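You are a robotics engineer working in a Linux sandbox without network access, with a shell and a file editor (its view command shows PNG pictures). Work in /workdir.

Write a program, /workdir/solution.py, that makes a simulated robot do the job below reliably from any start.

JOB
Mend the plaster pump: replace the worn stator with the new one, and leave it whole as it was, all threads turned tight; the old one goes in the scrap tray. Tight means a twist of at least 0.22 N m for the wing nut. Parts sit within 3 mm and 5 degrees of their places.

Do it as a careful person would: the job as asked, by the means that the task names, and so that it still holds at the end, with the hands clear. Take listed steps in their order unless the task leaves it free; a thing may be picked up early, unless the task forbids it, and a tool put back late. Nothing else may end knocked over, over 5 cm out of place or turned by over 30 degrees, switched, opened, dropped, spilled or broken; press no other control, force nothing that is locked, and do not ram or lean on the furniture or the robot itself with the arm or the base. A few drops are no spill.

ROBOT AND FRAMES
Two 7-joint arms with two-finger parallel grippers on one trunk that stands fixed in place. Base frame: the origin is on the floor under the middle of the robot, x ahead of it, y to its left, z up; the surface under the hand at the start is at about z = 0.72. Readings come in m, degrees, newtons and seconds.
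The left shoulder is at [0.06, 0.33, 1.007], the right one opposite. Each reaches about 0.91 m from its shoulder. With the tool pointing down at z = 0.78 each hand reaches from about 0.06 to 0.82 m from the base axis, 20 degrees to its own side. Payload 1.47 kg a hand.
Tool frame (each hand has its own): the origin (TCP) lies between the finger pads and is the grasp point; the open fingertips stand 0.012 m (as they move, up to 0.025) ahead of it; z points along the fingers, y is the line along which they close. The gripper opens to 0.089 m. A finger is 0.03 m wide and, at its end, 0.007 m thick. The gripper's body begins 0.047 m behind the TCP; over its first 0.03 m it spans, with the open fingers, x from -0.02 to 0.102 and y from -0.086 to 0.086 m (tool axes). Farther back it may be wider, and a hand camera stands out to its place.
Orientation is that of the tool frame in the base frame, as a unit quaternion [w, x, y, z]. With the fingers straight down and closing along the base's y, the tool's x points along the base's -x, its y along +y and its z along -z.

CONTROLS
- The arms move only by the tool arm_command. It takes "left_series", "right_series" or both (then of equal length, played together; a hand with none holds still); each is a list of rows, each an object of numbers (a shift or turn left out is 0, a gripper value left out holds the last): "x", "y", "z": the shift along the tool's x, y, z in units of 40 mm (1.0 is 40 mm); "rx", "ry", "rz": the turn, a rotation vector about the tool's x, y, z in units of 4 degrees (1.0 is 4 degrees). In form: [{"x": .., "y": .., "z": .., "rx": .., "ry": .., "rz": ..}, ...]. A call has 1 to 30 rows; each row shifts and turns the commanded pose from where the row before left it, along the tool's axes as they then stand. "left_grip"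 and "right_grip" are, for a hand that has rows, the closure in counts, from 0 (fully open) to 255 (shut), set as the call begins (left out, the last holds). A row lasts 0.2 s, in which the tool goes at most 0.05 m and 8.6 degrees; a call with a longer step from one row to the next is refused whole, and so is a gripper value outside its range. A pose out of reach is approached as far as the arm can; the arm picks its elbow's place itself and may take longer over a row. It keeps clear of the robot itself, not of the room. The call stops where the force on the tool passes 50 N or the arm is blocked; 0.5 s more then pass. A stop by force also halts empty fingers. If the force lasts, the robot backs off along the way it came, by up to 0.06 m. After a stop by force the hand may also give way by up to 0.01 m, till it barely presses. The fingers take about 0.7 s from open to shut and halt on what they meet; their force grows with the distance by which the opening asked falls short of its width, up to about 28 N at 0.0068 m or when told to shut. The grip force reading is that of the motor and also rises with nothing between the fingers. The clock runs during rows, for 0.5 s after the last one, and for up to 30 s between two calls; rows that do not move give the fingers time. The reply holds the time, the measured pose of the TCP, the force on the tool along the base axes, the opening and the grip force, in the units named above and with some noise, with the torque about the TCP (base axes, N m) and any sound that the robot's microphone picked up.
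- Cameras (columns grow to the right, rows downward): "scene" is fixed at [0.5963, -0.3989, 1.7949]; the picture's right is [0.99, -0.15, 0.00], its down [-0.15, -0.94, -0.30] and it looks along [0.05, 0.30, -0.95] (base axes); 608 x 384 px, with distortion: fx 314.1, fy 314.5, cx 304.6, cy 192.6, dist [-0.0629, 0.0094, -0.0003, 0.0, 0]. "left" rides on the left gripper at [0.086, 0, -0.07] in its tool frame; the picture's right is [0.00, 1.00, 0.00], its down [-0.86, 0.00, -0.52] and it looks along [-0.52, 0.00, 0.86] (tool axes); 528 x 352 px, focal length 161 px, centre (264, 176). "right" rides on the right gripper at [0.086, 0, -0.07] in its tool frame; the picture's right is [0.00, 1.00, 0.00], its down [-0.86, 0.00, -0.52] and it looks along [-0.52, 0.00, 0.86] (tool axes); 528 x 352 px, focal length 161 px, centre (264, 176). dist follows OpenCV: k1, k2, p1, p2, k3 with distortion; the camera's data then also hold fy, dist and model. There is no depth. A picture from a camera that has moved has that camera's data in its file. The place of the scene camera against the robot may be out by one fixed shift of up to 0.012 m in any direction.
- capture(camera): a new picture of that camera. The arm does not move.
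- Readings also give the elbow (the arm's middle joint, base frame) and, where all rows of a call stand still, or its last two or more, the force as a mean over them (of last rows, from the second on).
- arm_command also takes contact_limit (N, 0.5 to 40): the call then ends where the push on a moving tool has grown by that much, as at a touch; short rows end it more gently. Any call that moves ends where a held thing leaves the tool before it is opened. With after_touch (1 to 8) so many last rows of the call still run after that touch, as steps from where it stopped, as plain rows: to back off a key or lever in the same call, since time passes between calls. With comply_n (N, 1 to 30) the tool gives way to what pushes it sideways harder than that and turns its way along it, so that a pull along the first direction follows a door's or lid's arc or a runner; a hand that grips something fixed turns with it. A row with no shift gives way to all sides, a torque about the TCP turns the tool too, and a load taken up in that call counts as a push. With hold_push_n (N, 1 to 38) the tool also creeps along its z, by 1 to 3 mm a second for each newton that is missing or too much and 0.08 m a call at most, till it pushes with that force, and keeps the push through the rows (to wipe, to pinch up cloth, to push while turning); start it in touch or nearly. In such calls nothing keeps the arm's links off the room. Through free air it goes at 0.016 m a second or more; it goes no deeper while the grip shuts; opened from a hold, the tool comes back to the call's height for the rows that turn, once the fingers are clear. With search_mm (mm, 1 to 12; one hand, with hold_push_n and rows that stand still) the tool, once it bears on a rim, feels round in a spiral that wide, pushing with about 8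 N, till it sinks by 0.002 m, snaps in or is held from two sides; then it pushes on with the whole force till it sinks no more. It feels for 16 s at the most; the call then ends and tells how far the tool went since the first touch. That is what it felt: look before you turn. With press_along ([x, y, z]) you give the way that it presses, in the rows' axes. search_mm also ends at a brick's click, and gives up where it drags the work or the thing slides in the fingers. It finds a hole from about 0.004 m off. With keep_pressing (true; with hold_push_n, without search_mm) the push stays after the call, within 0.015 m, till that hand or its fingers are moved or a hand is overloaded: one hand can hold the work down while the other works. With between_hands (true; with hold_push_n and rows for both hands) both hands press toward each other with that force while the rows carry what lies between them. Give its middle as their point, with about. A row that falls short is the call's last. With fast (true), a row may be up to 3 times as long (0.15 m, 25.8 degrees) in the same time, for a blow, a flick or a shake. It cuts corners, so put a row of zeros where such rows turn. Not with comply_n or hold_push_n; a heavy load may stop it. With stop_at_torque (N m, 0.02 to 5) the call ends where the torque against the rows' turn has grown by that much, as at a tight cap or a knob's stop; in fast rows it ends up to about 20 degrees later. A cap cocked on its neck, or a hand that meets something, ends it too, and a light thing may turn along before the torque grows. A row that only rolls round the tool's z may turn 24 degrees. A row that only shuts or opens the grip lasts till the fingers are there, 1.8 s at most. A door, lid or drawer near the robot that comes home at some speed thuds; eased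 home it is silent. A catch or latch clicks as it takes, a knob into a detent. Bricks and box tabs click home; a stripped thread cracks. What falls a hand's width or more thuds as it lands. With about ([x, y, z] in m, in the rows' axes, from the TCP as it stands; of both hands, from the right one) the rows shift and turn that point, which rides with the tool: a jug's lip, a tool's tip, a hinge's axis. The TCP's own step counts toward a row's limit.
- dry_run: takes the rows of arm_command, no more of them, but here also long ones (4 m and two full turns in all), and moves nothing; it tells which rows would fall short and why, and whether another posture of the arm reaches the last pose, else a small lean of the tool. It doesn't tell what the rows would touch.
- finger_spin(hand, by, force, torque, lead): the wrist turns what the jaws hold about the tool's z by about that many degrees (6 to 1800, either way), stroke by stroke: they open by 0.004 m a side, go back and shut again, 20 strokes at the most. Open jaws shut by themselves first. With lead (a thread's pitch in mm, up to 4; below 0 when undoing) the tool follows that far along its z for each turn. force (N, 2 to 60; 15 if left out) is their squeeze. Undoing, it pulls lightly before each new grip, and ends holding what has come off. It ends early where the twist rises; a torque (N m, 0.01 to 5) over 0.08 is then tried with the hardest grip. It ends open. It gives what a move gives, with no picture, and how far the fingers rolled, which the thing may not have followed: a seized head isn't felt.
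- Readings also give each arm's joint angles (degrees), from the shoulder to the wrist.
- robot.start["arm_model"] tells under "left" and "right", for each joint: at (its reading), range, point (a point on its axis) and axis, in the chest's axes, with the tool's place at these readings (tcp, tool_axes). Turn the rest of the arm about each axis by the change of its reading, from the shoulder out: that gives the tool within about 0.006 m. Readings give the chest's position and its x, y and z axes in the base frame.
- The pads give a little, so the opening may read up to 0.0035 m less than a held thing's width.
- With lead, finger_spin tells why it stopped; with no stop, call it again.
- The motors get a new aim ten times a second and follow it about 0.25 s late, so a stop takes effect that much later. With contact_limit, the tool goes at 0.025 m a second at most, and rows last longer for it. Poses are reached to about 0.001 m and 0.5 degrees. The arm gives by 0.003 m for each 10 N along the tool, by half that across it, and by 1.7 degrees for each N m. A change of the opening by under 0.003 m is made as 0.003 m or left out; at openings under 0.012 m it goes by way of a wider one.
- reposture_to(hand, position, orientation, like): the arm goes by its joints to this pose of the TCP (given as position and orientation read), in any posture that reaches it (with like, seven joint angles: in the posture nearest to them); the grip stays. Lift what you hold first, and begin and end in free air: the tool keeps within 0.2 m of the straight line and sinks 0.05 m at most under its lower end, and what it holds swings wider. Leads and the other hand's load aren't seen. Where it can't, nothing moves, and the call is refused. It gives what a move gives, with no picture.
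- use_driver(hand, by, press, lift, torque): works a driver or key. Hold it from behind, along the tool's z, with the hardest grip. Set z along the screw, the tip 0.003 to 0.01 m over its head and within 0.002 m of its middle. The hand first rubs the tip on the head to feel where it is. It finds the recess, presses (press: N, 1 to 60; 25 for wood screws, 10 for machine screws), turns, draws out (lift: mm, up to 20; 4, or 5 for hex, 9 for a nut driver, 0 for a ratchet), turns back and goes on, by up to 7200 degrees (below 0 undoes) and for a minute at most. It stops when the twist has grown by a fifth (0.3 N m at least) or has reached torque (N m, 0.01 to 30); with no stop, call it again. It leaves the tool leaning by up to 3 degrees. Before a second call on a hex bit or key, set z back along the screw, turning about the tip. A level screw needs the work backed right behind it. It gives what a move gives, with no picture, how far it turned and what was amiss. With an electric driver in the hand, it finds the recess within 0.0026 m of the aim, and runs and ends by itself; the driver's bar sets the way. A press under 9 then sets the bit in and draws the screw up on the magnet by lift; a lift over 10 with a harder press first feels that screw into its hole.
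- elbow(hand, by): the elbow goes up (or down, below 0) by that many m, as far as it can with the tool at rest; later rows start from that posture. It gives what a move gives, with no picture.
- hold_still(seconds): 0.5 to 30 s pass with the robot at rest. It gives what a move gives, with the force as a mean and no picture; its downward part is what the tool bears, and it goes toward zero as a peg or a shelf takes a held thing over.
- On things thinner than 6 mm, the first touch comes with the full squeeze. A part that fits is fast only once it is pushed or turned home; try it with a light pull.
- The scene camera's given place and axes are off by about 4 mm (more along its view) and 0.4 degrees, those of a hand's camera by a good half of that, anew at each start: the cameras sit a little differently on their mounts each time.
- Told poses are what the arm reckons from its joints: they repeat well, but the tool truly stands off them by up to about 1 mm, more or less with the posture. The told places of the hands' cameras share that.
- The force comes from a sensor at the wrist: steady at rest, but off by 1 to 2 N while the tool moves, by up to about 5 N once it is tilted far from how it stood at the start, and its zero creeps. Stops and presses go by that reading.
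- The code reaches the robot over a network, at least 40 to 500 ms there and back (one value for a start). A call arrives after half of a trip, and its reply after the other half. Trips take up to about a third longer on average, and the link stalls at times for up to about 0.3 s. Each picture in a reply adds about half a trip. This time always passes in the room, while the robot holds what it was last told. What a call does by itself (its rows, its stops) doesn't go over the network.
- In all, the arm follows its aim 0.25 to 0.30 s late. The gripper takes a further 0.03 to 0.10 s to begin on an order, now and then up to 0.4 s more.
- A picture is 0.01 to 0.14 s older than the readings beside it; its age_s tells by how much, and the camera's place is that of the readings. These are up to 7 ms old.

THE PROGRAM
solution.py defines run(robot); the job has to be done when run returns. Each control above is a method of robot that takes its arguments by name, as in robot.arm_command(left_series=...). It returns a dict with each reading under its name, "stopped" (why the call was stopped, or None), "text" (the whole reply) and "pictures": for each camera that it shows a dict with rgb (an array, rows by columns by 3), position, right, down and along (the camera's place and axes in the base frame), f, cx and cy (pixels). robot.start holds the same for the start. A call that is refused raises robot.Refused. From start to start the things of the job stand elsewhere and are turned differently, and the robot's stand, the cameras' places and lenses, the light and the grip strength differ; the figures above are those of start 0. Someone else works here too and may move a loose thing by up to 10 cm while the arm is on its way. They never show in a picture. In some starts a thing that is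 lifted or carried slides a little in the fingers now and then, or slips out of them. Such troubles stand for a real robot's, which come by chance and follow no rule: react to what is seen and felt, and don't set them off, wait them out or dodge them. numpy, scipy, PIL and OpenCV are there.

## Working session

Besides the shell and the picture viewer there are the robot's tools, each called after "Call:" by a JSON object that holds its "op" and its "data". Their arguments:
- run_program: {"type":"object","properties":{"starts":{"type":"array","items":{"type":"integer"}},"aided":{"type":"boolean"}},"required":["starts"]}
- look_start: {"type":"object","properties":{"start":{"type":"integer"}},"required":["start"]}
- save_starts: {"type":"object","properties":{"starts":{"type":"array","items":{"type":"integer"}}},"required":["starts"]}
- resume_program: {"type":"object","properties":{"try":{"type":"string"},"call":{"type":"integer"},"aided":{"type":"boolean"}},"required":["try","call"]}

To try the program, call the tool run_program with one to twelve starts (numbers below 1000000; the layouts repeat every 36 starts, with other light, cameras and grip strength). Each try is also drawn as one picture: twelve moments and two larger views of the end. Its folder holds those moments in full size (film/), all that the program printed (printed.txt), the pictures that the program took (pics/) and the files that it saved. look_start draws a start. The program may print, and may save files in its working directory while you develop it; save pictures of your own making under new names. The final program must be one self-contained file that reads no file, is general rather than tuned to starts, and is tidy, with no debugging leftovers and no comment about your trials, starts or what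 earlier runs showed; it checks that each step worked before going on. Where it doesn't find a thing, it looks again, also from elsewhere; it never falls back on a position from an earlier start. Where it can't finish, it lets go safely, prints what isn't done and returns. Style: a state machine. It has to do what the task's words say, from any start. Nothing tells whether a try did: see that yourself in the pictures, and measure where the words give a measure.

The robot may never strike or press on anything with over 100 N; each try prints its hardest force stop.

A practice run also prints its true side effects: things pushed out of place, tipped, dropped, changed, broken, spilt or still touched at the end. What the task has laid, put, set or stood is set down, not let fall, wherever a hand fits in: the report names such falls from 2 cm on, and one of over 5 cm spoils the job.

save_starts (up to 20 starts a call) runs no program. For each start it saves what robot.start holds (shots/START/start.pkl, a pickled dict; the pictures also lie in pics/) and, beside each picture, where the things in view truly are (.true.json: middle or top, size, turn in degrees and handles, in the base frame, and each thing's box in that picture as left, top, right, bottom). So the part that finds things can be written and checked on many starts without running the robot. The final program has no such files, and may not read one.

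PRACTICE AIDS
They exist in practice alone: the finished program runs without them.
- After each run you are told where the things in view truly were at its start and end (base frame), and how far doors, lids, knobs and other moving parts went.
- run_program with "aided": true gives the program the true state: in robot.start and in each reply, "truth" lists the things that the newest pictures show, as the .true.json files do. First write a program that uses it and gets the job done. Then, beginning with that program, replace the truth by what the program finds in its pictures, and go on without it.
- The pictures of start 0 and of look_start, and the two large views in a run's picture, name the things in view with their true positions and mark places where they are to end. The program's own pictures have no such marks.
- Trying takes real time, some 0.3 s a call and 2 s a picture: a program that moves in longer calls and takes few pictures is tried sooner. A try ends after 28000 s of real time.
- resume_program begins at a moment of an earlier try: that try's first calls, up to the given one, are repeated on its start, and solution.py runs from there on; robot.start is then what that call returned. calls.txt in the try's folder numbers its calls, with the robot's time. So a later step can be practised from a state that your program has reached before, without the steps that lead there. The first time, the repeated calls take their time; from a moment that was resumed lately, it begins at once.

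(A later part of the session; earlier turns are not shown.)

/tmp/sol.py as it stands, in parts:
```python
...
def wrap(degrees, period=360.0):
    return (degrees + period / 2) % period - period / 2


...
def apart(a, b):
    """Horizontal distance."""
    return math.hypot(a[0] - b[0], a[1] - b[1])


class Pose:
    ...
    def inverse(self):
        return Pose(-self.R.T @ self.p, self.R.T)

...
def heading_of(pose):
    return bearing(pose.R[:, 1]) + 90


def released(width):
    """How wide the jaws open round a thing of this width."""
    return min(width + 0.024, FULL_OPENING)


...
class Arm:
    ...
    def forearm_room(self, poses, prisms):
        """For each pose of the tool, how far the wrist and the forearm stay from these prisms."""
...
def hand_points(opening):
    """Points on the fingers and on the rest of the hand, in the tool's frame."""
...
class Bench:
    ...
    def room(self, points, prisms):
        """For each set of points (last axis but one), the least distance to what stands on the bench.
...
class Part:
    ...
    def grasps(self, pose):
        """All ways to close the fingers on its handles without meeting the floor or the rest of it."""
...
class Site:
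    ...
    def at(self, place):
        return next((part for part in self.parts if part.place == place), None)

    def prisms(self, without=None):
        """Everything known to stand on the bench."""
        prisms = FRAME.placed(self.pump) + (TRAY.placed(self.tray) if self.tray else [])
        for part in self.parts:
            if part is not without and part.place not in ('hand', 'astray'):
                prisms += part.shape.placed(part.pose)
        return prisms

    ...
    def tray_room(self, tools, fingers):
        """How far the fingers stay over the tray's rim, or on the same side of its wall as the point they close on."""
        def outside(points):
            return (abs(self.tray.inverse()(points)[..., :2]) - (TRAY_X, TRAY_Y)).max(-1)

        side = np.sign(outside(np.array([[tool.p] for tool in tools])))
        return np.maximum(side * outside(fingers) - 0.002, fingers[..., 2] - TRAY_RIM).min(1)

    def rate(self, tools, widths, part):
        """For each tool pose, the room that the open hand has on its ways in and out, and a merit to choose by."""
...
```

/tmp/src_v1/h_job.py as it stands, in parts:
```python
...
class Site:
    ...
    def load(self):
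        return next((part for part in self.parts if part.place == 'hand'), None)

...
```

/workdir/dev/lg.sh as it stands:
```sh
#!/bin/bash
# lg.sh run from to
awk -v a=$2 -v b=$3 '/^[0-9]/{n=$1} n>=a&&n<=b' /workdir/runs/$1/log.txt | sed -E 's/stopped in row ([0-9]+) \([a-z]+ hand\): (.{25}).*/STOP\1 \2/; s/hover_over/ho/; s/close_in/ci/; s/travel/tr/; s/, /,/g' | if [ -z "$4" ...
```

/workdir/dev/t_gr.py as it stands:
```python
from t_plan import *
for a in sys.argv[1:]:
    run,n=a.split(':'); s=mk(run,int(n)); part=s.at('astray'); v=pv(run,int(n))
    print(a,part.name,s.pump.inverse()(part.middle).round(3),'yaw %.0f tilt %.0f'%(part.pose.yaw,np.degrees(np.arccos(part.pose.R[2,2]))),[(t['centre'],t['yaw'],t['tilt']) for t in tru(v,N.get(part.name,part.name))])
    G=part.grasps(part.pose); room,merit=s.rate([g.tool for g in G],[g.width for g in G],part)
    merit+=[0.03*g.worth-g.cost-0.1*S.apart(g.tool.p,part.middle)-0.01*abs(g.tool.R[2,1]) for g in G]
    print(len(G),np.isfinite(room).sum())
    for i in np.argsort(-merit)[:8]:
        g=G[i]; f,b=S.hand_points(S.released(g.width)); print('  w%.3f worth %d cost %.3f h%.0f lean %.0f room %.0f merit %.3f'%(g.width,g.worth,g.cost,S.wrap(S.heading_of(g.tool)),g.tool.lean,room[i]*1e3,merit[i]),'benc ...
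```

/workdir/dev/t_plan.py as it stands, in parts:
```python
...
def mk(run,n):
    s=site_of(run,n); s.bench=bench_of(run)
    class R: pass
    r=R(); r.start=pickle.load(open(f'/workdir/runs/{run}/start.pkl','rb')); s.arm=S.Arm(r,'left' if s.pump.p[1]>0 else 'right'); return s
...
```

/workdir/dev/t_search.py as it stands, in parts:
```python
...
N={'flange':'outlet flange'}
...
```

Call:
{"op": "run_program", "data": {"starts": [143,144,145,146,147,148,149,150,151,152,153,154], "aided": true}}

```text
start 143: the program ran to its end; ended at 1040 s after 393 calls; force stops 0; side effects: none; picture: runs/029_start143/film.png
truly, at the start (base frame, m): new stator middle [0.568, -0.217, 0.77], turned -153.0 degrees; outlet flange middle [0.658, -0.141, 0.869], turned -45.0 degrees; wing nut middle [0.617, -0.1, 0.867], turned -45.0 degrees; wing nut middle [0.699, -0.182, 0.867], turned -45.0 degrees; worn stator middle [0.658, -0.141, 0.796], turned -45.0 degrees; worm scrap top [0.429, -0.036, 0.724], turned -44.0 degrees; scrap tray middle [0.429, -0.036, 0.737], turned -44.0 degrees
truly, at the end (base frame, m): new stator middle [0.658, -0.142, 0.796], turned -63.0 degrees; outlet flange middle [0.657, -0.141, 0.869], turned -45.0 degrees; wing nut middle [0.617, -0.1, 0.867], turned -96.0 degrees; wing nut middle [0.699, -0.182, 0.867], turned 57.0 degrees; worn stator middle [0.429, -0.033, 0.774], turned 60.0 degrees; worm scrap top [0.429, -0.036, 0.724], turned -44.0 degrees; caulking gun trigger middle [0.405, 0.616, 0.845], turned to -0.0 degrees (shut 0.0, open 24.0)
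truly, parts that move: caulking gun trigger turns from 0 (shut) to 24 (open) degrees: -0 at the start, -0 to -0 on the way, -0 at the end
[47 t128] inject wing nut 4 17
[47 t136] unscrew_nut: the part slipped out of the fingers
[143 t390] inject shift new stator 0.082
[145 t397] fit_stator: the new stator is not where it was
[176 t479] fit_flange: the flange is not where it was
[263 t720] inject wing nut 8 25
[263 t727] start_nut: the part slipped out of the fingers
[348 t966] nut tightened to 0.39 N m
[358 t982] nut tightened to 0.50 N m
[366 t996] nut tightened to 0.39 N m
[375 t1011] nut tightened to 0.55 N m
[387 t1039] the pump is mended
calls 387 pics 41 clock 1039.4 real 2161

start 144: the program ran to its end; ended at 836 s after 215 calls; force stops 0; side effects: none; picture: runs/029_start144/film.png
truly, at the start (base frame, m): new stator middle [0.683, -0.327, 0.77], turned -128.0 degrees; outlet flange middle [0.658, -0.141, 0.869], turned -45.0 degrees; wing nut middle [0.617, -0.1, 0.867], turned -45.0 degrees; wing nut middle [0.699, -0.182, 0.867], turned -45.0 degrees; worn stator middle [0.658, -0.141, 0.796], turned -45.0 degrees; worm scrap top [0.427, -0.076, 0.724], turned -58.0 degrees; scrap tray middle [0.427, -0.076, 0.737], turned -58.0 degrees
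truly, at the end (base frame, m): new stator middle [0.683, -0.327, 0.77], turned -128.0 degrees; outlet flange middle [0.658, -0.141, 0.869], turned -44.0 degrees; wing nut middle [0.569, -0.229, 0.731], turned -120.0 degrees; wing nut middle [0.76, -0.084, 0.728], turned -61.0 degrees; worn stator middle [0.658, -0.141, 0.796], turned -45.0 degrees; worm scrap top [0.427, -0.076, 0.724], turned -58.0 degrees; scrap tray middle [0.427, -0.076, 0.737], turned -58.0 degrees; pump leaflet middle [0.939, 0.038, 0.853], turned -48.0 degrees; switch rocker middle [0.888, -0.307, 0.727], turned -45.0 degrees; socket cover middle [0.824, -0.371, 0.727], turned -45.0 degrees; caulking gun trigger middle [0.405, 0.616, 0.845], turned to -0.0 degrees (shut 0.0, open 24.0)
truly, parts that move: caulking gun trigger turns from 0 (shut) to 24 (open) degrees: -0 at the start, -0 to -0 on the way, -0 at the end
[85 t258] inject wing nut 3 17
[85 t264] unscrew_nut: the part slipped out of the fingers
[97 t318] stand_up: the hand met something on its way down
[100 t325] stand_up: the hand met something on its way down
[101 t326] stand_up: the wing nut lies where the hand cannot get at it
[109 t338] stand_up: the wing nut lies where the hand cannot get at it
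[117 t377] stand_up: the wing nut lies where the hand cannot get at it
[125 t417] stand_up: the wing nut lies where the hand cannot get at it
[133 t456] stand_up: the wing nut lies where the hand cannot get at it
[141 t496] stand_up: the wing nut lies where the hand cannot get at it
[149 t535] stand_up: the wing nut lies where the hand cannot get at it
[157 t575] stand_up: the wing nut lies where the hand cannot get at it
[165 t614] stand_up: the wing nut lies where the hand cannot get at it
[176 t695] stand_up: the hand met something on its way down
[179 t702] stand_up: the hand met something on its way down
[183 t718] stand_up: the hand met something on its way down
[186 t725] stand_up: the hand met something on its way down
[190 t742] stand_up: the hand met something on its way down
[194 t758] stand_up: the hand met something on its way down
[198 t774] stand_up: the hand met something on its way down
[202 t790] stand_up: the hand met something on its way down
[203 t792] stand_up: the wing nut lies where the hand cannot get at it
[211 t805] stand_up: the wing nut lies where the hand cannot get at it
[211 t805] not done: worn stator in the tray, new stator fitted, nuts tight
calls 212 pics 39 clock 836.3 real 1998

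start 145: the program ran to its end; ended at 2034 s after 692 calls; force stops 0; side effects: none; picture: runs/029_start145/film.png
truly, at the start (base frame, m): new stator middle [0.843, -0.153, 0.77], turned 152.0 degrees; outlet flange middle [0.658, -0.212, 0.869], turned -45.0 degrees; wing nut middle [0.617, -0.171, 0.867], turned -45.0 degrees; wing nut middle [0.699, -0.253, 0.867], turned -45.0 degrees; worn stator middle [0.658, -0.212, 0.796], turned -45.0 degrees; worm scrap top [0.496, -0.067, 0.724], turned -51.0 degrees; scrap tray middle [0.496, -0.067, 0.737], turned -51.0 degrees
truly, at the end (base frame, m): new stator middle [0.659, -0.211, 0.796], turned -178.0 degrees; outlet flange middle [0.658, -0.212, 0.869], turned -45.0 degrees; wing nut middle [0.617, -0.171, 0.868], turned 166.0 degrees; wing nut middle [0.699, -0.253, 0.874], turned -79.0 degrees; worn stator middle [0.496, -0.064, 0.774], turned 45.0 degrees; worm scrap top [0.496, -0.067, 0.724], turned -51.0 degrees; switch rocker middle [0.888, -0.378, 0.727], turned -45.0 degrees; socket cover middle [0.824, -0.442, 0.727], turned -45.0 degrees; scrap tray middle [0.496, -0.067, 0.737], turned -51.0 degrees; wall box middle [0.895, -0.505, 0.743], turned -45.0 degrees; wall box middle [0.967, -0.433, 0.743], turned -45.0 degrees; caulking gun trigger middle [0.405, 0.545, 0.845], turned to -0.0 degrees (shut 0.0, open 24.0); pump leaflet middle [0.907, 0.079, 0.853], turned -45.0 degrees; wall box middle [1.039, -0.361, 0.743], turned -45.0 degrees; caulking gun middle [0.465, 0.521, 0.846], turned -45.0 degrees
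truly, parts that move: caulking gun trigger turns from 0 (shut) to 24 (open) degrees: -0 at the start, -0 to -0 on the way, -0 at the end
[46 t122] inject wing nut 24 30
[46 t132] unscrew_nut: the part slipped out of the fingers
[200 t522] inject flange 8 15
[200 t528] fit_flange: the part slipped out of the fingers
[235 t613] start_nut: the wing nut was not caught by the fingers
[309 t830] start_nut: the nut did not take the thread
[330 t892] start_nut: the wing nut does not come free
[349 t950] start_nut: the wing nut does not come free
[368 t1009] start_nut: the wing nut does not come free
[387 t1068] start_nut: the wing nut does not come free
[406 t1127] start_nut: the wing nut does not come free
[424 t1185] start_nut: the wing nut does not come free
[442 t1243] start_nut: the wing nut does not come free
[460 t1300] start_nut: the wing nut does not come free
[478 t1358] start_nut: the wing nut does not come free
[496 t1416] start_nut: the wing nut does not come free
[513 t1473] start_nut: the wing nut does not come free
[521 t1482] inject shift wing nut 0.055
[523 t1514] start_nut: the wing nut is not where it was
[541 t1568] start_nut: the wing nut does not come free
[559 t1626] start_nut: the wing nut does not come free
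[577 t1684] start_nut: the wing nut does not come free
[595 t1742] start_nut: the wing nut does not come free
[613 t1800] start_nut: the wing nut does not come free
[631 t1858] start_nut: the wing nut does not come free
[649 t1916] start_nut: the wing nut does not come free
[667 t1975] start_nut: the wing nut does not come free
[685 t2033] start_nut: the wing nut does not come free
[685 t2033] not done: nuts tight
calls 686 pics 122 clock 2034.2 real 3616

start 146: the program ran to its end; ended at 1022 s after 372 calls; force stops 0; side effects: none; picture: runs/029_start146/film.png
truly, at the start (base frame, m): new stator middle [0.501, 0.32, 0.77], turned 125.0 degrees; outlet flange middle [0.515, 0.465, 0.869], turned 0.0 degrees; wing nut middle [0.457, 0.465, 0.867], turned 0.0 degrees; wing nut middle [0.573, 0.465, 0.867], turned 0.0 degrees; worn stator middle [0.515, 0.465, 0.796], turned 0.0 degrees; worm scrap top [0.309, 0.39, 0.724], turned 30.0 degrees; pump leaflet middle [0.47, 0.717, 0.853], turned 3.0 degrees; scrap tray middle [0.309, 0.39, 0.737], turned 30.0 degrees
truly, at the end (base frame, m): new stator middle [0.514, 0.465, 0.796], turned 140.0 degrees; outlet flange middle [0.514, 0.466, 0.869], turned 0.0 degrees; wing nut middle [0.457, 0.465, 0.867], turned 75.0 degrees; wing nut middle [0.573, 0.465, 0.867], turned -122.0 degrees; worn stator middle [0.305, 0.389, 0.774], turned -76.0 degrees; worm scrap top [0.309, 0.39, 0.724], turned 30.0 degrees
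[47 t130] inject wing nut 3 29
[47 t136] unscrew_nut: the part slipped out of the fingers
[95 t323] inject wing nut 5 30
[95 t330] unscrew_nut: the part slipped out of the fingers
[326 t950] nut tightened to 0.42 N m
[336 t967] nut tightened to 0.57 N m
[345 t982] nut tightened to 0.48 N m
[354 t998] nut tightened to 0.57 N m
[366 t1022] the pump is mended
calls 366 pics 38 clock 1022.3 real 2169

start 147: the program ran to its end; ended at 944 s after 358 calls; force stops 0; side effects: none; picture: runs/029_start147/film.png
truly, at the start (base frame, m): new stator middle [0.611, 0.058, 0.77], turned 16.0 degrees; outlet flange middle [0.615, 0.215, 0.869], turned 0.0 degrees; wing nut middle [0.557, 0.215, 0.867], turned 0.0 degrees; wing nut middle [0.673, 0.215, 0.867], turned 0.0 degrees; worn stator middle [0.615, 0.215, 0.796], turned 0.0 degrees; worm scrap top [0.409, 0.141, 0.724], turned -9.0 degrees; pump leaflet middle [0.688, 0.468, 0.853], turned 4.0 degrees; scrap tray middle [0.409, 0.141, 0.737], turned -9.0 degrees
truly, at the end (base frame, m): new stator middle [0.615, 0.215, 0.796], turned 30.0 degrees; outlet flange middle [0.614, 0.216, 0.869], turned 0.0 degrees; wing nut middle [0.557, 0.215, 0.867], turned 48.0 degrees; wing nut middle [0.673, 0.215, 0.867], turned 35.0 degrees; worn stator middle [0.406, 0.141, 0.774], turned 29.0 degrees; worm scrap top [0.409, 0.141, 0.724], turned -9.0 degrees
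[47 t136] unscrew_nut: the part slipped out of the fingers
[88 t284] inject wing nut 20 30
[88 t293] unscrew_nut: the part slipped out of the fingers
[181 t484] inject wing nut 4 24
[181 t490] start_nut: the part slipped out of the fingers
[312 t873] nut tightened to 0.41 N m
[322 t890] nut tightened to 0.51 N m
[331 t903] nut tightened to 0.40 N m
[340 t918] nut tightened to 0.46 N m
[352 t944] the pump is mended
calls 352 pics 34 clock 944.0 real 2018

start 148: the program ran to its end; ended at 546 s after 140 calls; force stops 0; side effects: none; picture: runs/029_start148/film.png
truly, at the start (base frame, m): new stator middle [0.805, -0.195, 0.77], turned -66.0 degrees; outlet flange middle [0.658, -0.141, 0.869], turned -45.0 degrees; wing nut middle [0.617, -0.1, 0.867], turned -45.0 degrees; wing nut middle [0.699, -0.182, 0.867], turned -45.0 degrees; worn stator middle [0.658, -0.141, 0.796], turned -45.0 degrees; worm scrap top [0.494, -0.013, 0.724], turned -20.0 degrees; scrap tray middle [0.494, -0.013, 0.737], turned -20.0 degrees
truly, at the end (base frame, m): new stator middle [0.805, -0.195, 0.77], turned -66.0 degrees; outlet flange middle [0.658, -0.141, 0.869], turned -45.0 degrees; wing nut middle [0.581, -0.202, 0.731], turned -136.0 degrees; wing nut middle [0.699, -0.182, 0.867], turned -45.0 degrees; worn stator middle [0.658, -0.141, 0.796], turned -45.0 degrees; worm scrap top [0.494, -0.013, 0.724], turned -20.0 degrees; scrap tray middle [0.494, -0.013, 0.737], turned -20.0 degrees; socket cover middle [0.824, -0.371, 0.727], turned -45.0 degrees; switch rocker middle [0.888, -0.307, 0.727], turned -45.0 degrees; caulking gun trigger middle [0.405, 0.616, 0.845], turned to -0.0 degrees (shut 0.0, open 24.0)
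truly, parts that move: caulking gun trigger turns from 0 (shut) to 24 (open) degrees: -0 at the start, -0 to -0 on the way, -0 at the end
[47 t121] inject wing nut 13 30
[47 t130] unscrew_nut: the part slipped out of the fingers
[56 t141] stand_up: the wing nut lies where the hand cannot get at it
[64 t179] stand_up: the wing nut lies where the hand cannot get at it
[72 t216] stand_up: the wing nut lies where the hand cannot get at it
[80 t253] stand_up: the wing nut lies where the hand cannot get at it
[88 t291] stand_up: the wing nut lies where the hand cannot get at it
[96 t328] stand_up: the wing nut lies where the hand cannot get at it
[104 t366] stand_up: the wing nut lies where the hand cannot get at it
[112 t403] stand_up: the wing nut lies where the hand cannot get at it
[120 t440] stand_up: the wing nut lies where the hand cannot get at it
[128 t478] stand_up: the wing nut lies where the hand cannot get at it
[136 t515] stand_up: the wing nut lies where the hand cannot get at it
[136 t515] not done: worn stator in the tray, new stator fitted, nuts tight
calls 137 pics 39 clock 546.1 real 1651

start 149: the program ran to its end; ended at 1250 s after 480 calls; force stops 0; side effects: none; picture: runs/029_start149/film.png
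truly, at the start (base frame, m): new stator middle [0.637, -0.359, 0.77], turned 125.0 degrees; outlet flange middle [0.658, -0.141, 0.869], turned -45.0 degrees; wing nut middle [0.617, -0.1, 0.867], turned -45.0 degrees; wing nut middle [0.699, -0.182, 0.867], turned -45.0 degrees; worn stator middle [0.658, -0.141, 0.796], turned -45.0 degrees; worm scrap top [0.615, 0.089, 0.724], turned -18.0 degrees; scrap tray middle [0.615, 0.089, 0.737], turned -18.0 degrees
truly, at the end (base frame, m): new stator middle [0.659, -0.142, 0.796], turned -133.0 degrees; outlet flange middle [0.658, -0.141, 0.869], turned -45.0 degrees; wing nut middle [0.617, -0.1, 0.867], turned 83.0 degrees; wing nut middle [0.699, -0.182, 0.867], turned -121.0 degrees; worn stator middle [0.615, 0.093, 0.774], turned 15.0 degrees; worm scrap top [0.615, 0.089, 0.724], turned -18.0 degrees; caulking gun trigger middle [0.405, 0.616, 0.845], turned to -0.0 degrees (shut 0.0, open 24.0)
truly, parts that move: caulking gun trigger turns from 0 (shut) to 24 (open) degrees: -0 at the start, -0 to -0 on the way, -0 at the end
[48 t130] inject wing nut 5 10
[48 t136] unscrew_nut: the part slipped out of the fingers
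[89 t275] inject wing nut 10 21
[89 t282] unscrew_nut: the part slipped out of the fingers
[112 t349] lift_flange: the part slipped in the fingers
[138 t396] inject shift new stator 0.033
[140 t401] fit_stator: the new stator is not where it was
[248 t658] start_nut: the part slipped out of the fingers
[270 t725] start_nut: the wing nut was not caught by the fingers
[293 t793] start_nut: the wing nut was not caught by the fingers
[316 t861] start_nut: the wing nut was not caught by the fingers
[339 t929] start_nut: the wing nut was not caught by the fingers
[434 t1183] nut tightened to 0.42 N m
[444 t1198] nut tightened to 0.46 N m
[453 t1211] nut tightened to 0.35 N m
[462 t1224] nut tightened to 0.56 N m
[474 t1250] the pump is mended
calls 474 pics 56 clock 1250.1 real 2345

start 150: the program ran to its end; ended at 1154 s after 431 calls; force stops 0; side effects: none; picture: runs/029_start150/film.png
truly, at the start (base frame, m): new stator middle [0.793, -0.192, 0.77], turned -22.0 degrees; outlet flange middle [0.693, -0.247, 0.869], turned -45.0 degrees; wing nut middle [0.652, -0.206, 0.867], turned -45.0 degrees; wing nut middle [0.734, -0.288, 0.867], turned -45.0 degrees; worn stator middle [0.693, -0.247, 0.796], turned -45.0 degrees; worm scrap top [0.518, -0.12, 0.724], turned -47.0 degrees; scrap tray middle [0.518, -0.12, 0.737], turned -47.0 degrees
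truly, at the end (base frame, m): new stator middle [0.692, -0.247, 0.796], turned -67.0 degrees; outlet flange middle [0.693, -0.247, 0.869], turned -45.0 degrees; wing nut middle [0.652, -0.206, 0.867], turned -109.0 degrees; wing nut middle [0.734, -0.288, 0.867], turned 52.0 degrees; worn stator middle [0.519, -0.118, 0.774], turned -15.0 degrees; worm scrap top [0.518, -0.12, 0.724], turned -47.0 degrees; caulking gun middle [0.5, 0.486, 0.846], turned -45.0 degrees
truly, parts that move: caulking gun trigger turns from 0 (shut) to 24 (open) degrees: -0 at the start, -0 to -0 on the way, -0 at the end
[46 t126] inject wing nut 7 30
[46 t133] unscrew_nut: the part slipped out of the fingers
[118 t333] inject flange 7 18
[118 t340] lift_flange: the part slipped out of the fingers
[186 t477] start_nut: the wing nut is not where it was
[385 t1086] nut tightened to 0.38 N m
[395 t1101] nut tightened to 0.38 N m
[404 t1114] nut tightened to 0.37 N m
[413 t1128] nut tightened to 0.45 N m
[425 t1154] the pump is mended
calls 425 pics 46 clock 1154.4 real 2405

start 151: the program ran to its end; ended at 1035 s after 394 calls; force stops 0; side effects: none; picture: runs/029_start151/film.png
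truly, at the start (base frame, m): new stator middle [0.775, -0.245, 0.77], turned 56.0 degrees; outlet flange middle [0.658, -0.141, 0.869], turned -45.0 degrees; wing nut middle [0.617, -0.1, 0.867], turned -45.0 degrees; wing nut middle [0.699, -0.182, 0.867], turned -45.0 degrees; worn stator middle [0.658, -0.141, 0.796], turned -45.0 degrees; worm scrap top [0.539, 0.061, 0.724], turned -43.0 degrees; scrap tray middle [0.539, 0.061, 0.737], turned -43.0 degrees
truly, at the end (base frame, m): new stator middle [0.657, -0.142, 0.796], turned 26.0 degrees; outlet flange middle [0.658, -0.141, 0.869], turned -45.0 degrees; wing nut middle [0.617, -0.1, 0.867], turned 85.0 degrees; wing nut middle [0.699, -0.182, 0.867], turned 55.0 degrees; worn stator middle [0.54, 0.064, 0.774], turned 30.0 degrees; worm scrap top [0.539, 0.061, 0.724], turned -43.0 degrees; caulking gun trigger middle [0.405, 0.616, 0.845], turned to -0.0 degrees (shut 0.0, open 24.0)
truly, parts that move: caulking gun trigger turns from 0 (shut) to 24 (open) degrees: -0 at the start, -0 to -0 on the way, -0 at the end
[47 t128] inject wing nut 13 30
[47 t137] unscrew_nut: the part slipped out of the fingers
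[217 t557] inject wing nut 2 22
[217 t562] start_nut: the part slipped out of the fingers
[348 t960] nut tightened to 0.35 N m
[358 t977] nut tightened to 0.48 N m
[367 t992] nut tightened to 0.44 N m
[376 t1007] nut tightened to 0.59 N m
[388 t1035] the pump is mended
calls 388 pics 36 clock 1035.3 real 2191

start 152: the program ran to its end; ended at 985 s after 395 calls; force stops 0; side effects: none; picture: runs/029_start152/film.png
truly, at the start (base frame, m): new stator middle [0.712, 0.465, 0.77], turned -153.0 degrees; outlet flange middle [0.565, 0.415, 0.869], turned 0.0 degrees; wing nut middle [0.507, 0.415, 0.867], turned 0.0 degrees; wing nut middle [0.623, 0.415, 0.867], turned 0.0 degrees; worn stator middle [0.565, 0.415, 0.796], turned 0.0 degrees; worm scrap top [0.342, 0.299, 0.724], turned -13.0 degrees
truly, at the end (base frame, m): new stator middle [0.565, 0.415, 0.796], turned -151.0 degrees; outlet flange middle [0.564, 0.414, 0.869], turned 0.0 degrees; wing nut middle [0.507, 0.415, 0.867], turned -106.0 degrees; wing nut middle [0.623, 0.415, 0.867], turned 52.0 degrees; worn stator middle [0.341, 0.299, 0.774], turned 56.0 degrees; worm scrap top [0.342, 0.299, 0.724], turned -13.0 degrees
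[116 t301] inject worn stator 5 19
[116 t307] scrap_stator: the part slipped out of the fingers
[186 t445] inject shift wing nut 0.058
[188 t450] start_nut: the wing nut is not where it was
[206 t510] inject wing nut 12 28
[206 t517] start_nut: the part slipped out of the fingers
[349 t918] nut tightened to 0.35 N m
[359 t934] nut tightened to 0.40 N m
[368 t948] nut tightened to 0.40 N m
[377 t962] nut tightened to 0.58 N m
[389 t985] the pump is mended
calls 389 pics 38 clock 985.3 real 1939

start 153: the program ran to its end; ended at 1912 s after 654 calls; force stops 0; side effects: none; picture: runs/029_start153/film.png
truly, at the start (base frame, m): new stator middle [0.644, -0.305, 0.77], turned -59.0 degrees; outlet flange middle [0.658, -0.141, 0.869], turned -45.0 degrees; wing nut middle [0.617, -0.1, 0.867], turned -45.0 degrees; wing nut middle [0.699, -0.182, 0.867], turned -45.0 degrees; worn stator middle [0.658, -0.141, 0.796], turned -45.0 degrees; worm scrap top [0.567, 0.05, 0.724], turned -64.0 degrees; scrap tray middle [0.567, 0.05, 0.737], turned -64.0 degrees
truly, at the end (base frame, m): new stator middle [0.658, -0.141, 0.796], turned -44.0 degrees; outlet flange middle [0.658, -0.141, 0.869], turned -45.0 degrees; wing nut middle [0.617, -0.1, 0.867], turned 86.0 degrees; wing nut middle [0.699, -0.182, 0.867], turned -125.0 degrees; worn stator middle [0.567, 0.054, 0.774], turned 15.0 degrees; worm scrap top [0.567, 0.05, 0.724], turned -64.0 degrees; caulking gun trigger middle [0.405, 0.616, 0.845], turned to -0.0 degrees (shut 0.0, open 24.0)
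truly, parts that move: caulking gun trigger turns from 0 (shut) to 24 (open) degrees: -0 at the start, -0 to -0 on the way, -0 at the end
[47 t129] inject wing nut 24 30
[47 t139] unscrew_nut: the part slipped out of the fingers
[88 t284] inject wing nut 6 21
[88 t292] unscrew_nut: the part slipped out of the fingers
[139 t481] stand_up: the part slipped out of the fingers
[278 t938] stand_up: the part slipped out of the fingers
[299 t1014] stand_up: the part slipped out of the fingers
[386 t1212] start_nut: the hand met something on its way down
[389 t1218] start_nut: the hand met something on its way down
[392 t1224] start_nut: the hand met something on its way down
[395 t1230] start_nut: the hand met something on its way down
[398 t1236] start_nut: the hand met something on its way down
[425 t1296] start_nut: the part slipped out of the fingers
[463 t1400] start_nut: the part slipped out of the fingers
[472 t1411] inject shift wing nut 0.087
[475 t1450] start_nut: the wing nut is not where it was
[608 t1838] nut tightened to 0.41 N m
[618 t1854] nut tightened to 0.53 N m
[627 t1869] nut tightened to 0.42 N m
[636 t1884] nut tightened to 0.60 N m
[648 t1912] the pump is mended
calls 648 pics 84 clock 1912.1 real 3314

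start 154: the program ran to its end; ended at 1198 s after 414 calls; force stops 0; side effects: none; picture: runs/029_start154/film.png
truly, at the start (base frame, m): new stator middle [0.655, -0.388, 0.77], turned -46.0 degrees; outlet flange middle [0.658, -0.212, 0.869], turned -45.0 degrees; wing nut middle [0.617, -0.171, 0.867], turned -45.0 degrees; wing nut middle [0.699, -0.253, 0.867], turned -45.0 degrees; worn stator middle [0.658, -0.212, 0.796], turned -45.0 degrees; worm scrap top [0.522, -0.064, 0.724], turned -43.0 degrees; scrap tray middle [0.522, -0.064, 0.737], turned -43.0 degrees
truly, at the end (base frame, m): new stator middle [0.658, -0.212, 0.796], turned -31.0 degrees; outlet flange middle [0.658, -0.211, 0.869], turned -45.0 degrees; wing nut middle [0.617, -0.171, 0.867], turned 77.0 degrees; wing nut middle [0.699, -0.253, 0.867], turned -129.0 degrees; worn stator middle [0.522, -0.062, 0.774], turned 30.0 degrees; worm scrap top [0.522, -0.064, 0.724], turned -43.0 degrees; caulking gun trigger middle [0.405, 0.545, 0.845], turned to -0.0 degrees (shut 0.0, open 24.0); caulking gun middle [0.465, 0.521, 0.846], turned -45.0 degrees
truly, parts that move: caulking gun trigger turns from 0 (shut) to 24 (open) degrees: -0 at the start, -0 to -0 on the way, -0 at the end
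[47 t121] inject wing nut 25 30
[47 t131] unscrew_nut: the part slipped out of the fingers
[88 t271] inject wing nut 16 20
[88 t280] unscrew_nut: the part slipped out of the fingers
[171 t449] start_nut: the wing nut lies where the hand cannot get at it
[179 t458] start_nut: the wing nut lies where the hand cannot get at it
[187 t496] start_nut: the wing nut lies where the hand cannot get at it
[195 t534] inject shift wing nut 0.081
[198 t573] start_nut: the wing nut is not where it was
[206 t582] start_nut: the wing nut lies where the hand cannot get at it
[214 t620] start_nut: the wing nut lies where the hand cannot get at it
[222 t658] start_nut: the wing nut lies where the hand cannot get at it
[230 t693] start_nut: the wing nut lies where the hand cannot get at it
[238 t731] start_nut: the wing nut lies where the hand cannot get at it
[364 t1123] nut tightened to 0.36 N m
[374 t1138] nut tightened to 0.45 N m
[387 t1158] nut tightened to 0.43 N m
[396 t1172] nut tightened to 0.53 N m
[408 t1198] the pump is mended
calls 408 pics 58 clock 1198.4 real 2476
```

```bash
cd /workdir && dev/lg.sh 029_start148 47 66 | cut -c1-200; cd dev; export OMP_NUM_THREADS=1; python3 t_search.py 029_start148:48 029_start148:58; python3 t_gr.py 029_start148:60
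```

```text
47 t130 unscrew_nut/park/put_down/tr r30 [0.6113,-0.1715,0.9666] h28.2 l1 F [0.5,0.4,0.2] T0.00 o0.0000  INJECTED DROP 
      # {'wing ': [([0.581,-0.202,0.731],-136.0,180),([0.699,-0.182,0.867],-45.0,0)]}
!!! unscrew_nut: the part slipped out of the fingers
48 t131 recover/release/jaws/pause r2 [0.6113,-0.1715,0.9666] h28.2 l1 F [0.7,0.0,0.2] T0.00 o0.0241   
49 t132 recover/back_off r1 [0.6112,-0.1717,0.9694] h28.2 l1 F [1.2,0.3,0.3] T0.00 o0.0241   
50 t136 look_for_part/find/scan/tr r18 [0.6122,-0.1718,0.9697] h136.1 l0 F [0.7,0.2,0.8] T0.00 o0.0241   
51 t137 look_for_part/find/scan/jaws/pause r2 [0.6122,-0.1718,0.9697] h136.1 l0 F [0.7,0.3,0.7] T-0.01 o0.0887   
52 look_for_part/find/scan/look PIC
53 t139 look_for_part/find/scan/roll r6 [0.6122,-0.1717,0.9702] h15.7 l0 F [0.5,0.2,0.0] T0.00 o0.0887   
54 look_for_part/find/scan/look PIC
55 t141 look_for_part/find/scan/roll r6 [0.6119,-0.1715,0.97] h-104.0 l0 F [0.7,0.5,0.5] T0.00 o0.0887   
56 look_for_part/find/scan/look PIC
!!! stand_up: the wing nut lies where the hand cannot get at it
57 t172 recover/back_off r1 [0.612,-0.1714,0.9702] h-103.6 l0 F [0.6,0.5,0.4] T0.00 o0.0887   
58 t174 look_for_part/find/scan/tr r5 [0.5808,-0.2014,0.9696] h-106.0 l0 F [0.4,0.6,0.6] T0.00 o0.0887   
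59 t175 look_for_part/find/scan/jaws/pause r2 [0.581,-0.2013,0.9695] h-106.0 l0 F [0.5,0.6,0.6] T0.00 o0.0887   
60 look_for_part/find/scan/look PIC
61 t177 look_for_part/find/scan/roll r6 [0.5812,-0.2019,0.9697] h14.0 l0 F [0.9,0.8,0.4] T-0.01 o0.0887   
62 look_for_part/find/scan/look PIC
63 t179 look_for_part/find/scan/roll r6 [0.5814,-0.201,0.9701] h134.2 l0 F [0.3,0.0,0.2] T0.01 o0.0887   
64 look_for_part/find/scan/look PIC
!!! stand_up: the wing nut lies where the hand cannot get at it
65 t210 recover/back_off r1 [0.5815,-0.2014,0.9698] h133.8 l0 F [0.7,0.5,0.5] T-0.01 o0.0887   
66 t211 look_for_part/find/scan/tr r5 [0.5815,-0.2014,0.9698] h133.8 l0 F [0.8,0.7,0.2] T0.00 o0.0887   
029_start148 52 wing nut [ 0.61 -0.17] [([0.581, -0.202, 0.731], 180), ([0.699, -0.182, 0.867], 0)] -> [ 0.58  -0.201  0.732] m0.89 s0.32 p1.31 tilt180 err1 tray moved 2 29s 
029_start148 60 wing nut [ 0.58 -0.2 ] [([0.581, -0.202, 0.731], 180), ([0.699, -0.182, 0.867], 0)] -> [ 0.58  -0.201  0.732] m0.85 s0.32 p1.42 tilt180 err1 tray moved 2 35s 
029_start148:60 wing nut [-0.011 -0.097  0.012] yaw 45 tilt 180 [([0.581, -0.202, 0.731], -136.0, 180), ([0.699, -0.182, 0.867], -45.0, 0)]
28 15
  w0.039 worth 1 cost 0.004 h-45 lean 30 room -20 merit -0.193 bench room 40 40
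  w0.039 worth 1 cost 0.004 h-45 lean 30 room -20 merit -0.196 bench room 40 40
  w0.039 worth 1 cost 0.002 h-45 lean 45 room -20 merit -0.197 bench room 40 40
  w0.039 worth 1 cost 0.002 h135 lean 45 room -20 merit -0.197 bench room 40 40
  w0.039 worth 1 cost 0.004 h135 lean 30 room -20 merit -0.197 bench room 40 40
  w0.039 worth 1 cost 0.004 h135 lean 30 room -20 merit -0.197 bench room 40 40
  w0.039 worth 1 cost 0.010 h-45 lean 15 room -20 merit -0.199 bench room 40 40
  w0.039 worth 1 cost 0.010 h135 lean 15 room -20 merit -0.201 bench room 40 40
```

View /tmp/a.png

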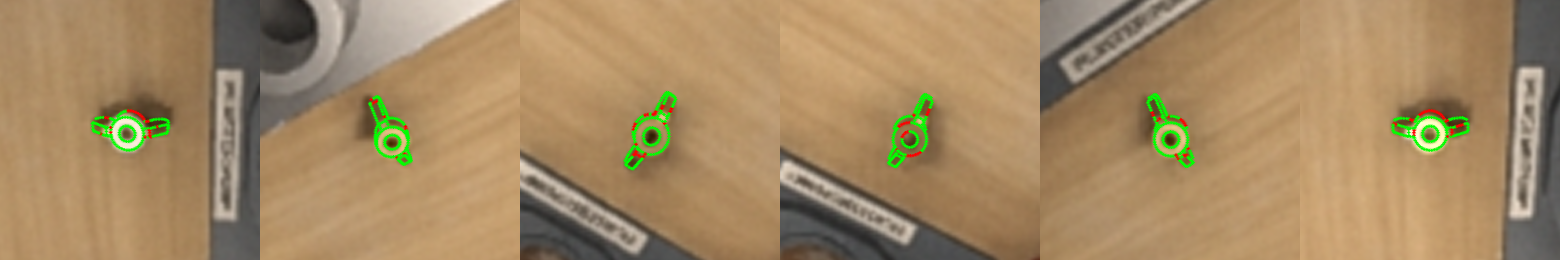

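```bash
cd /workdir/dev; export OMP_NUM_THREADS=1; cat > t_gr.py <<'E'
from t_plan import *
def terms(s,tool,width,part):
    pr=s.prisms(part); f,b=(tool(h) for h in S.hand_points(S.released(width))); back=-s.HOVER*tool.R[:,2]; col=[p.column for p in pr]
    r=[s.bench.room(f+sh+ri,pr)+0.006 for sh in (0,back) for ri in (0,0.04*S.UP)]
    return 'fing %s body %s floor %.0f tray %.0f fore %.0f'%(np.round(1e3*np.array(r)),[round(1e3*s.bench.room(b+sh,col)) for sh in (0,back)],1e3*(b[:,2].min()-0.72),1e3*s.tray_room([tool],f[None])[0],1e3*s.arm.forearm_room([tool],pr)[0])
for a in [a for a in sys.argv[1:] if ':' in a]:
    run,n=a.split(':'); s=mk(run,int(n)); part=s.at('astray'); v=pv(run,int(n))
    print(a,part.name,s.pump.inverse()(part.middle).round(3),'yaw %.0f tilt %.0f'%(part.pose.yaw,np.degrees(np.arccos(part.pose.R[2,2]))),[(t['centre'],t['yaw'],t['tilt']) for t in tru(v,N.get(part.name,part.name))])
    G=part.grasps(part.pose); room,merit=s.rate([g.tool for g in G],[g.width for g in G],part)
    merit+=[0.045*g.worth-g.cost-0.1*S.apart(g.tool.p,part.middle)-0.01*abs(g.tool.R[2,1]) for g in G]
    print(len(G),np.isfinite(room).sum())
    for i in np.argsort(-merit)[:(40 if '-a' in sys.argv else 8)]:
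        g=G[i]; print('  w%.3f worth %d cost %.3f h%.0f lean %.0f room %.0f merit %.3f'%(g.width,g.worth,g.cost,S.wrap(S.heading_of(g.tool)),g.tool.lean,room[i]*1e3,merit[i]),terms(s,g.tool,g.width,part))
E
python3 t_gr.py 029_start148:60 -a
```

```text
029_start148:60 wing nut [-0.011 -0.097  0.012] yaw 45 tilt 180 [([0.581, -0.202, 0.731], -136.0, 180), ([0.699, -0.182, 0.867], -45.0, 0)]
28 15
  w0.039 worth 1 cost 0.004 h-45 lean 30 room -20 merit -0.178 fing [ 9. 17. 18. 11.] body [-20, -18] floor 19 tray 65 fore 74
  w0.039 worth 1 cost 0.004 h-45 lean 30 room -20 merit -0.181 fing [ 9. 18. 22. 10.] body [-20, -7] floor 60 tray 77 fore 89
  w0.039 worth 1 cost 0.002 h-45 lean 45 room -20 merit -0.182 fing [ 9. 23. 33. 10.] body [-20, -5] floor 45 tray 70 fore 76
  w0.039 worth 1 cost 0.002 h135 lean 45 room -20 merit -0.182 fing [ 9. 16. 33. 11.] body [-20, -15] floor 45 tray 67 fore 65
  w0.039 worth 1 cost 0.004 h135 lean 30 room -20 merit -0.182 fing [ 9. 17. 18. 11.] body [-20, -16] floor 60 tray 65 fore 74
  w0.039 worth 1 cost 0.004 h135 lean 30 room -20 merit -0.182 fing [ 9. 18. 22. 10.] body [-20, -11] floor 19 tray 77 fore 89
  w0.039 worth 1 cost 0.010 h-45 lean 15 room -20 merit -0.184 fing [ 9. 17. 15. 16.] body [-20, -10] floor 68 tray 82 fore 102
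  w0.039 worth 1 cost 0.010 h135 lean 15 room -20 merit -0.186 fing [ 9. 17. 14. 16.] body [-20, -10] floor 68 tray 64 fore 80
  w0.039 worth 1 cost 0.020 h-45 lean 0 room -20 merit -0.189 fing [ 9. 17. 17. 20.] body [-20, -7] floor 72 tray 72 fore 96
  w0.039 worth 1 cost 0.017 h-45 lean 15 room -20 merit -0.189 fing [ 9. 17. 14. 16.] body [-20, -13] floor 47 tray 64 fore 80
  w0.039 worth 1 cost 0.020 h135 lean 0 room -20 merit -0.191 fing [ 9. 17. 17. 20.] body [-20, -6] floor 72 tray 72 fore 96
  w0.039 worth 1 cost 0.017 h135 lean 15 room -20 merit -0.192 fing [ 9. 17. 15. 16.] body [-20, -9] floor 47 tray 82 fore 102
  w0.017 worth 1 cost 0.022 h45 lean 0 room -26 merit -0.245 fing [33. 46. 46. 46.] body [-26, -8] floor 83 tray 36 fore 102
  w0.017 worth 1 cost 0.017 h45 lean 15 room -29 merit -0.271 fing [30. 46. 30. 30.] body [-29, -15] floor 54 tray 38 fore 55
  w0.017 worth 1 cost 0.018 h45 lean 30 room -29 merit -0.278 fing [25. 44. 25. 10.] body [-29, -25] floor 23 tray 36 fore 16
  w0.017 worth 1 cost 0.027 h45 lean 45 room -inf merit -inf fing [34. 46. 46. 46.] body [22, 8] floor 47 tray 53 fore 140
  w0.017 worth 1 cost 0.027 h-135 lean 45 room -inf merit -inf fing [23. 41. 14.  2.] body [-30, -25] floor 47 tray 36 fore -10
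  w0.017 worth 0 cost 0.007 h-135 lean 55 room -inf merit -inf fing [23. 42.  6.  4.] body [-28, -29] floor 28 tray 39 fore -17
  w0.017 worth 1 cost 0.018 h-135 lean 30 room -inf merit -inf fing [25. 44. 25. 10.] body [-29, -15] floor 64 tray 36 fore 16
  w0.017 worth 1 cost 0.018 h-135 lean 30 room -inf merit -inf fing [33. 46. 46. 46.] body [40, 40] floor 23 tray 54 fore 113
  w0.017 worth 1 cost 0.017 h-135 lean 15 room -inf merit -inf fing [32. 46. 46. 46.] body [38, 40] floor 54 tray 46 fore 126
  w0.017 worth 1 cost 0.017 h-135 lean 15 room -inf merit -inf fing [30. 46. 30. 30.] body [-18, -5] floor 76 tray 38 fore 55
  w0.017 worth 0 cost 0.006 h45 lean 55 room -inf merit -inf fing [36. 46. 46. 46.] body [-2, -3] floor 28 tray 52 fore 161
  w0.017 worth 1 cost 0.022 h-135 lean 0 room -inf merit -inf fing [33. 46. 46. 46.] body [10, 26] floor 83 tray 36 fore 102
  w0.017 worth 1 cost 0.017 h45 lean 15 room -inf merit -inf fing [32. 46. 46. 46.] body [-15, 16] floor 76 tray 46 fore 126
  w0.017 worth 1 cost 0.018 h45 lean 30 room -inf merit -inf fing [33. 46. 46. 46.] body [11, 40] floor 64 tray 54 fore 113
  w0.039 worth 1 cost 0.002 h135 lean 55 room -inf merit -inf fing [ 9. 17. 33. 11.] body [-20, -8] floor 27 tray 69 fore 63
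  w0.039 worth 1 cost 0.002 h-45 lean 55 room -inf merit -inf fing [ 9. 27. 34. 12.] body [-20, 2] floor 27 tray 67 fore 73
```

```bash
cd /workdir/dev; export OMP_NUM_THREADS=1; python3 - <<'E'
import pickle
s=pickle.load(open('/workdir/runs/029_start148/start.pkl','rb'))
for h in ('left','right'):
    m=s['arm_model'][h]
    print(h,[j['range'] for j in m['joints']] if isinstance(m,dict) and 'joints' in m else m)
E
cd ..; dev/lg.sh 029_start144 85 110 j| cut -c1-220;  cd dev; python3 t_gr.py 029_start144:104 -a
```

```text
left {'at': [51.28, -18.32, -13.48, 115.8, -4.26, 82.05, -140.85], 'range': [[-175.0, 175.0], [-116.0, 118.0], [-175.0, 175.0], [-3.0, 181.0], [-175.0, 175.0], [-95.0, 178.0], [-175.0, 175.0]], 'point': [[0.06, 0.33, 0.0], [0.06, 0.33, 0.0], [0.0024, 0.4018, 0.2782], [0.0423, 0.3717, 0.2942], [0.3176, 0.1557, 0.3235], [0.3176, 0.1557, 0.3235], [0.3767, 0.1079, 0.2265]], 'axis': [[0.0, 0.0, -1.0], [0.7802, 0.6255, 0.0], [0.1966, -0.2452, -0.9493], [0.6203, 0.7809, -0.0733], [-0.7692, 0.6239, 0.138], [0.63, 0.7766, 0.0004], [-0.0005, -0.0001, 1.0]], 'slides': [False, False, False, False, False, False, False], 'tcp': [0.3768, 0.1079, 0.0767], 'tool_axes': [[-1.0, -0.0017, -0.0005], [-0.0017, 1.0, 0.0001], [0.0005, 0.0001, -1.0]]}
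right {'at': [66.07, -45.33, -24.11, 116.88, -17.47, 105.14, -136.05], 'range': [[-175.0, 175.0], [-116.0, 118.0], [-175.0, 175.0], [-3.0, 181.0], [-175.0, 175.0], [-95.0, 178.0], [-175.0, 175.0]], 'point': [[0.06, -0.33, 0.0], [0.06, -0.33, 0.0], [-0.0245, -0.5205, 0.206], [0.0088, -0.4984, 0.2401], [0.2493, -0.2993, 0.4008], [0.2493, -0.2993, 0.4008], [0.304, -0.2466, 0.3038]], 'axis': [[0.0, 0.0, 1.0], [-0.914, 0.4056, 0.0], [-0.2884, -0.65, 0.7031], [-0.7178, 0.6328, 0.2905], [0.6957, 0.6693, 0.261], [-0.6935, 0.7205, 0.0008], [-0.0007, 0.0004, -1.0]], 'slides': [False, False, False, False, False, False, False], 'tcp': [0.3039, -0.2465, 0.154], 'tool_axes': [[-1.0, 0.0008, 0.0007], [0.0008, 1.0, 0.0004], [-0.0007, 0.0004, -1.0]]}
85 t264 unscrew_nut/park/put_down/tr r17 [0.6628,-0.135,0.9755] h106.3 l0 F [0.1,0.4,0.0] T0.01 o0.0000 J [4,35,21,69,-12,78,-82] INJECTED DROP 
      # {'wing ': [([0.569,-0.229,0.731],-120.0,0),([0.76,-0.084,0.728],-61.0,90)]}
!!! unscrew_nut: the part slipped out of the fingers
86 t266 recover/release/jaws/pause r2 [0.6628,-0.1351,0.9755] h106.3 l0 F [0.0,0.2,0.0] T0.01 o0.0239 J [4,35,21,69,-12,78,-82]  
87 t267 recover/back_off r1 [0.6628,-0.1351,0.9755] h106.3 l0 F [0.1,0.3,0.0] T0.01 o0.0239 J [4,35,21,69,-12,78,-82]  
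88 t269 look_for_part/find/scan/tr r8 [0.6599,-0.1366,0.9702] h137.8 l0 F [0.2,0.1,-0.1] T0.01 o0.0239 J [0,36,27,70,-15,78,-112]  
89 t271 look_for_part/find/scan/jaws/pause r2 [0.6599,-0.1365,0.9704] h137.8 l0 F [0.1,0.2,-0.2] T0.01 o0.0887 J [0,36,27,70,-15,78,-112]  
90 look_for_part/find/scan/look PIC
91 t274 look_for_part/find/scan/roll r6 [0.6596,-0.1358,0.9706] h17.9 l0 F [0.5,0.1,-0.1] T0.01 o0.0887 J [13,33,7,71,-4,76,2]  
92 look_for_part/find/scan/look PIC
93 t276 look_for_part/find/scan/roll r6 [0.66,-0.1366,0.9708] h-102.5 l0 F [0.6,0.3,0.0] T0.02 o0.0887 J [26,34,-13,70,7,77,116]  
94 look_for_part/find/scan/look PIC
95 t310 stand_up/pick/ci/tr r15 [0.7361,-0.0662,0.9707] h-37.9 l30 F [0.0,0.2,-0.3] T0.01 o0.0887 J [36,46,-12,57,-20,66,72]  
96 t317 stand_up/pick/ci/tr r30 [0.736,-0.0666,0.8221] h-38.0 l30 F [-0.1,0.1,0.0] T0.02 o0.0887 J [36,54,-14,68,-22,49,80]  
97 t318 stand_up/pick/ci/tr r4 [0.7369,-0.0664,0.8193] h-37.8 l30 F [-0.1,0.2,-0.4] T0.02 o0.0887 J [36,54,-13,68,-22,49,80] STOP3 the force on the tool cha
      # {'outle': [([0.657,-0.142,0.869],-45.0,0)]}
!!! stand_up: the hand met something on its way down
98 t320 recover/back_off r2 [0.7209,-0.0542,0.8546] h-37.8 l30 F [-0.1,0.2,-0.1] T0.01 o0.0887 J [38,49,-14,71,-22,52,81]  
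99 t322 stand_up/pick/ci/tr r4 [0.7361,-0.067,0.8747] h-38.0 l30 F [0.0,0.1,-0.3] T0.00 o0.0887 J [36,50,-13,67,-21,54,78]  
100 t325 stand_up/pick/ci/tr r15 [0.7362,-0.0659,0.8177] h-37.9 l30 F [1.7,2.4,-0.9] T-0.07 o0.0883 J [36,54,-14,68,-22,49,80] STOP14 the force on the tool cha
!!! stand_up: the hand met something on its way down
101 t326 recover/back_off r2 [0.7201,-0.0553,0.8533] h-37.9 l30 F [0.1,0.3,-0.6] T0.00 o0.0887 J [39,49,-14,71,-22,51,81]  
      # {'outle': [([0.657,-0.141,0.869],-45.0,0)]}
!!! stand_up: the wing nut lies where the hand cannot get at it
102 t328 recover/back_off r2 [0.7041,-0.0425,0.8883] h-38.0 l30 F [-0.1,0.1,-0.3] T0.01 o0.0887 J [41,45,-14,72,-22,55,81]  
103 t332 look_for_part/find/scan/tr r17 [0.6548,-0.1232,0.9715] h-100.9 l0 F [0.1,0.3,-0.2] T0.01 o0.0887 J [29,34,-15,70,8,77,116]  
104 t333 look_for_part/find/scan/jaws/pause r2 [0.6548,-0.1231,0.9715] h-100.9 l0 F [0.0,0.4,-0.3] T0.01 o0.0887 J [29,34,-15,70,8,77,116]  
105 look_for_part/find/scan/look PIC
106 t336 look_for_part/find/scan/roll r6 [0.6543,-0.1222,0.9716] h19.5 l0 F [0.2,0.2,-0.3] T0.01 o0.0887 J [16,33,5,71,-3,76,1]  
107 look_for_part/find/scan/look PIC
108 t338 look_for_part/find/scan/roll r6 [0.6549,-0.1228,0.9723] h139.1 l0 F [0.1,0.1,-0.2] T0.02 o0.0887 J [3,35,24,70,-14,78,-112]  
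109 look_for_part/find/scan/look PIC
!!! stand_up: the wing nut lies where the hand cannot get at it
110 t369 recover/back_off r1 [0.6544,-0.1224,0.972] h139.1 l0 F [-0.1,0.0,-0.1] T0.02 o0.0887 J [3,35,24,70,-14,78,-112]  Traceback (most recent call last):
  File "/workdir/dev/t_gr.py", line 7, in <module>
    run,n=a.split(':'); s=mk(run,int(n)); part=s.at('astray'); v=pv(run,int(n))
                          ~~^^^^^^^^^^^^
  File "/workdir/dev/t_plan.py", line 4, in mk
    s=site_of(run,n); s.bench=bench_of(run)
  File "/workdir/dev/rl.py", line 10, in site_of
    r=pickle.load(open(f'/workdir/runs/{run}/p{n:03d}.pkl','rb'))['site']
                  ~~~~^^^^^^^^^^^^^^^^^^^^^^^^^^^^^^^^^^^^^^^^^^
FileNotFoundError: [Errno 2] No such file or directory: '/workdir/runs/029_start144/p104.pkl'
```

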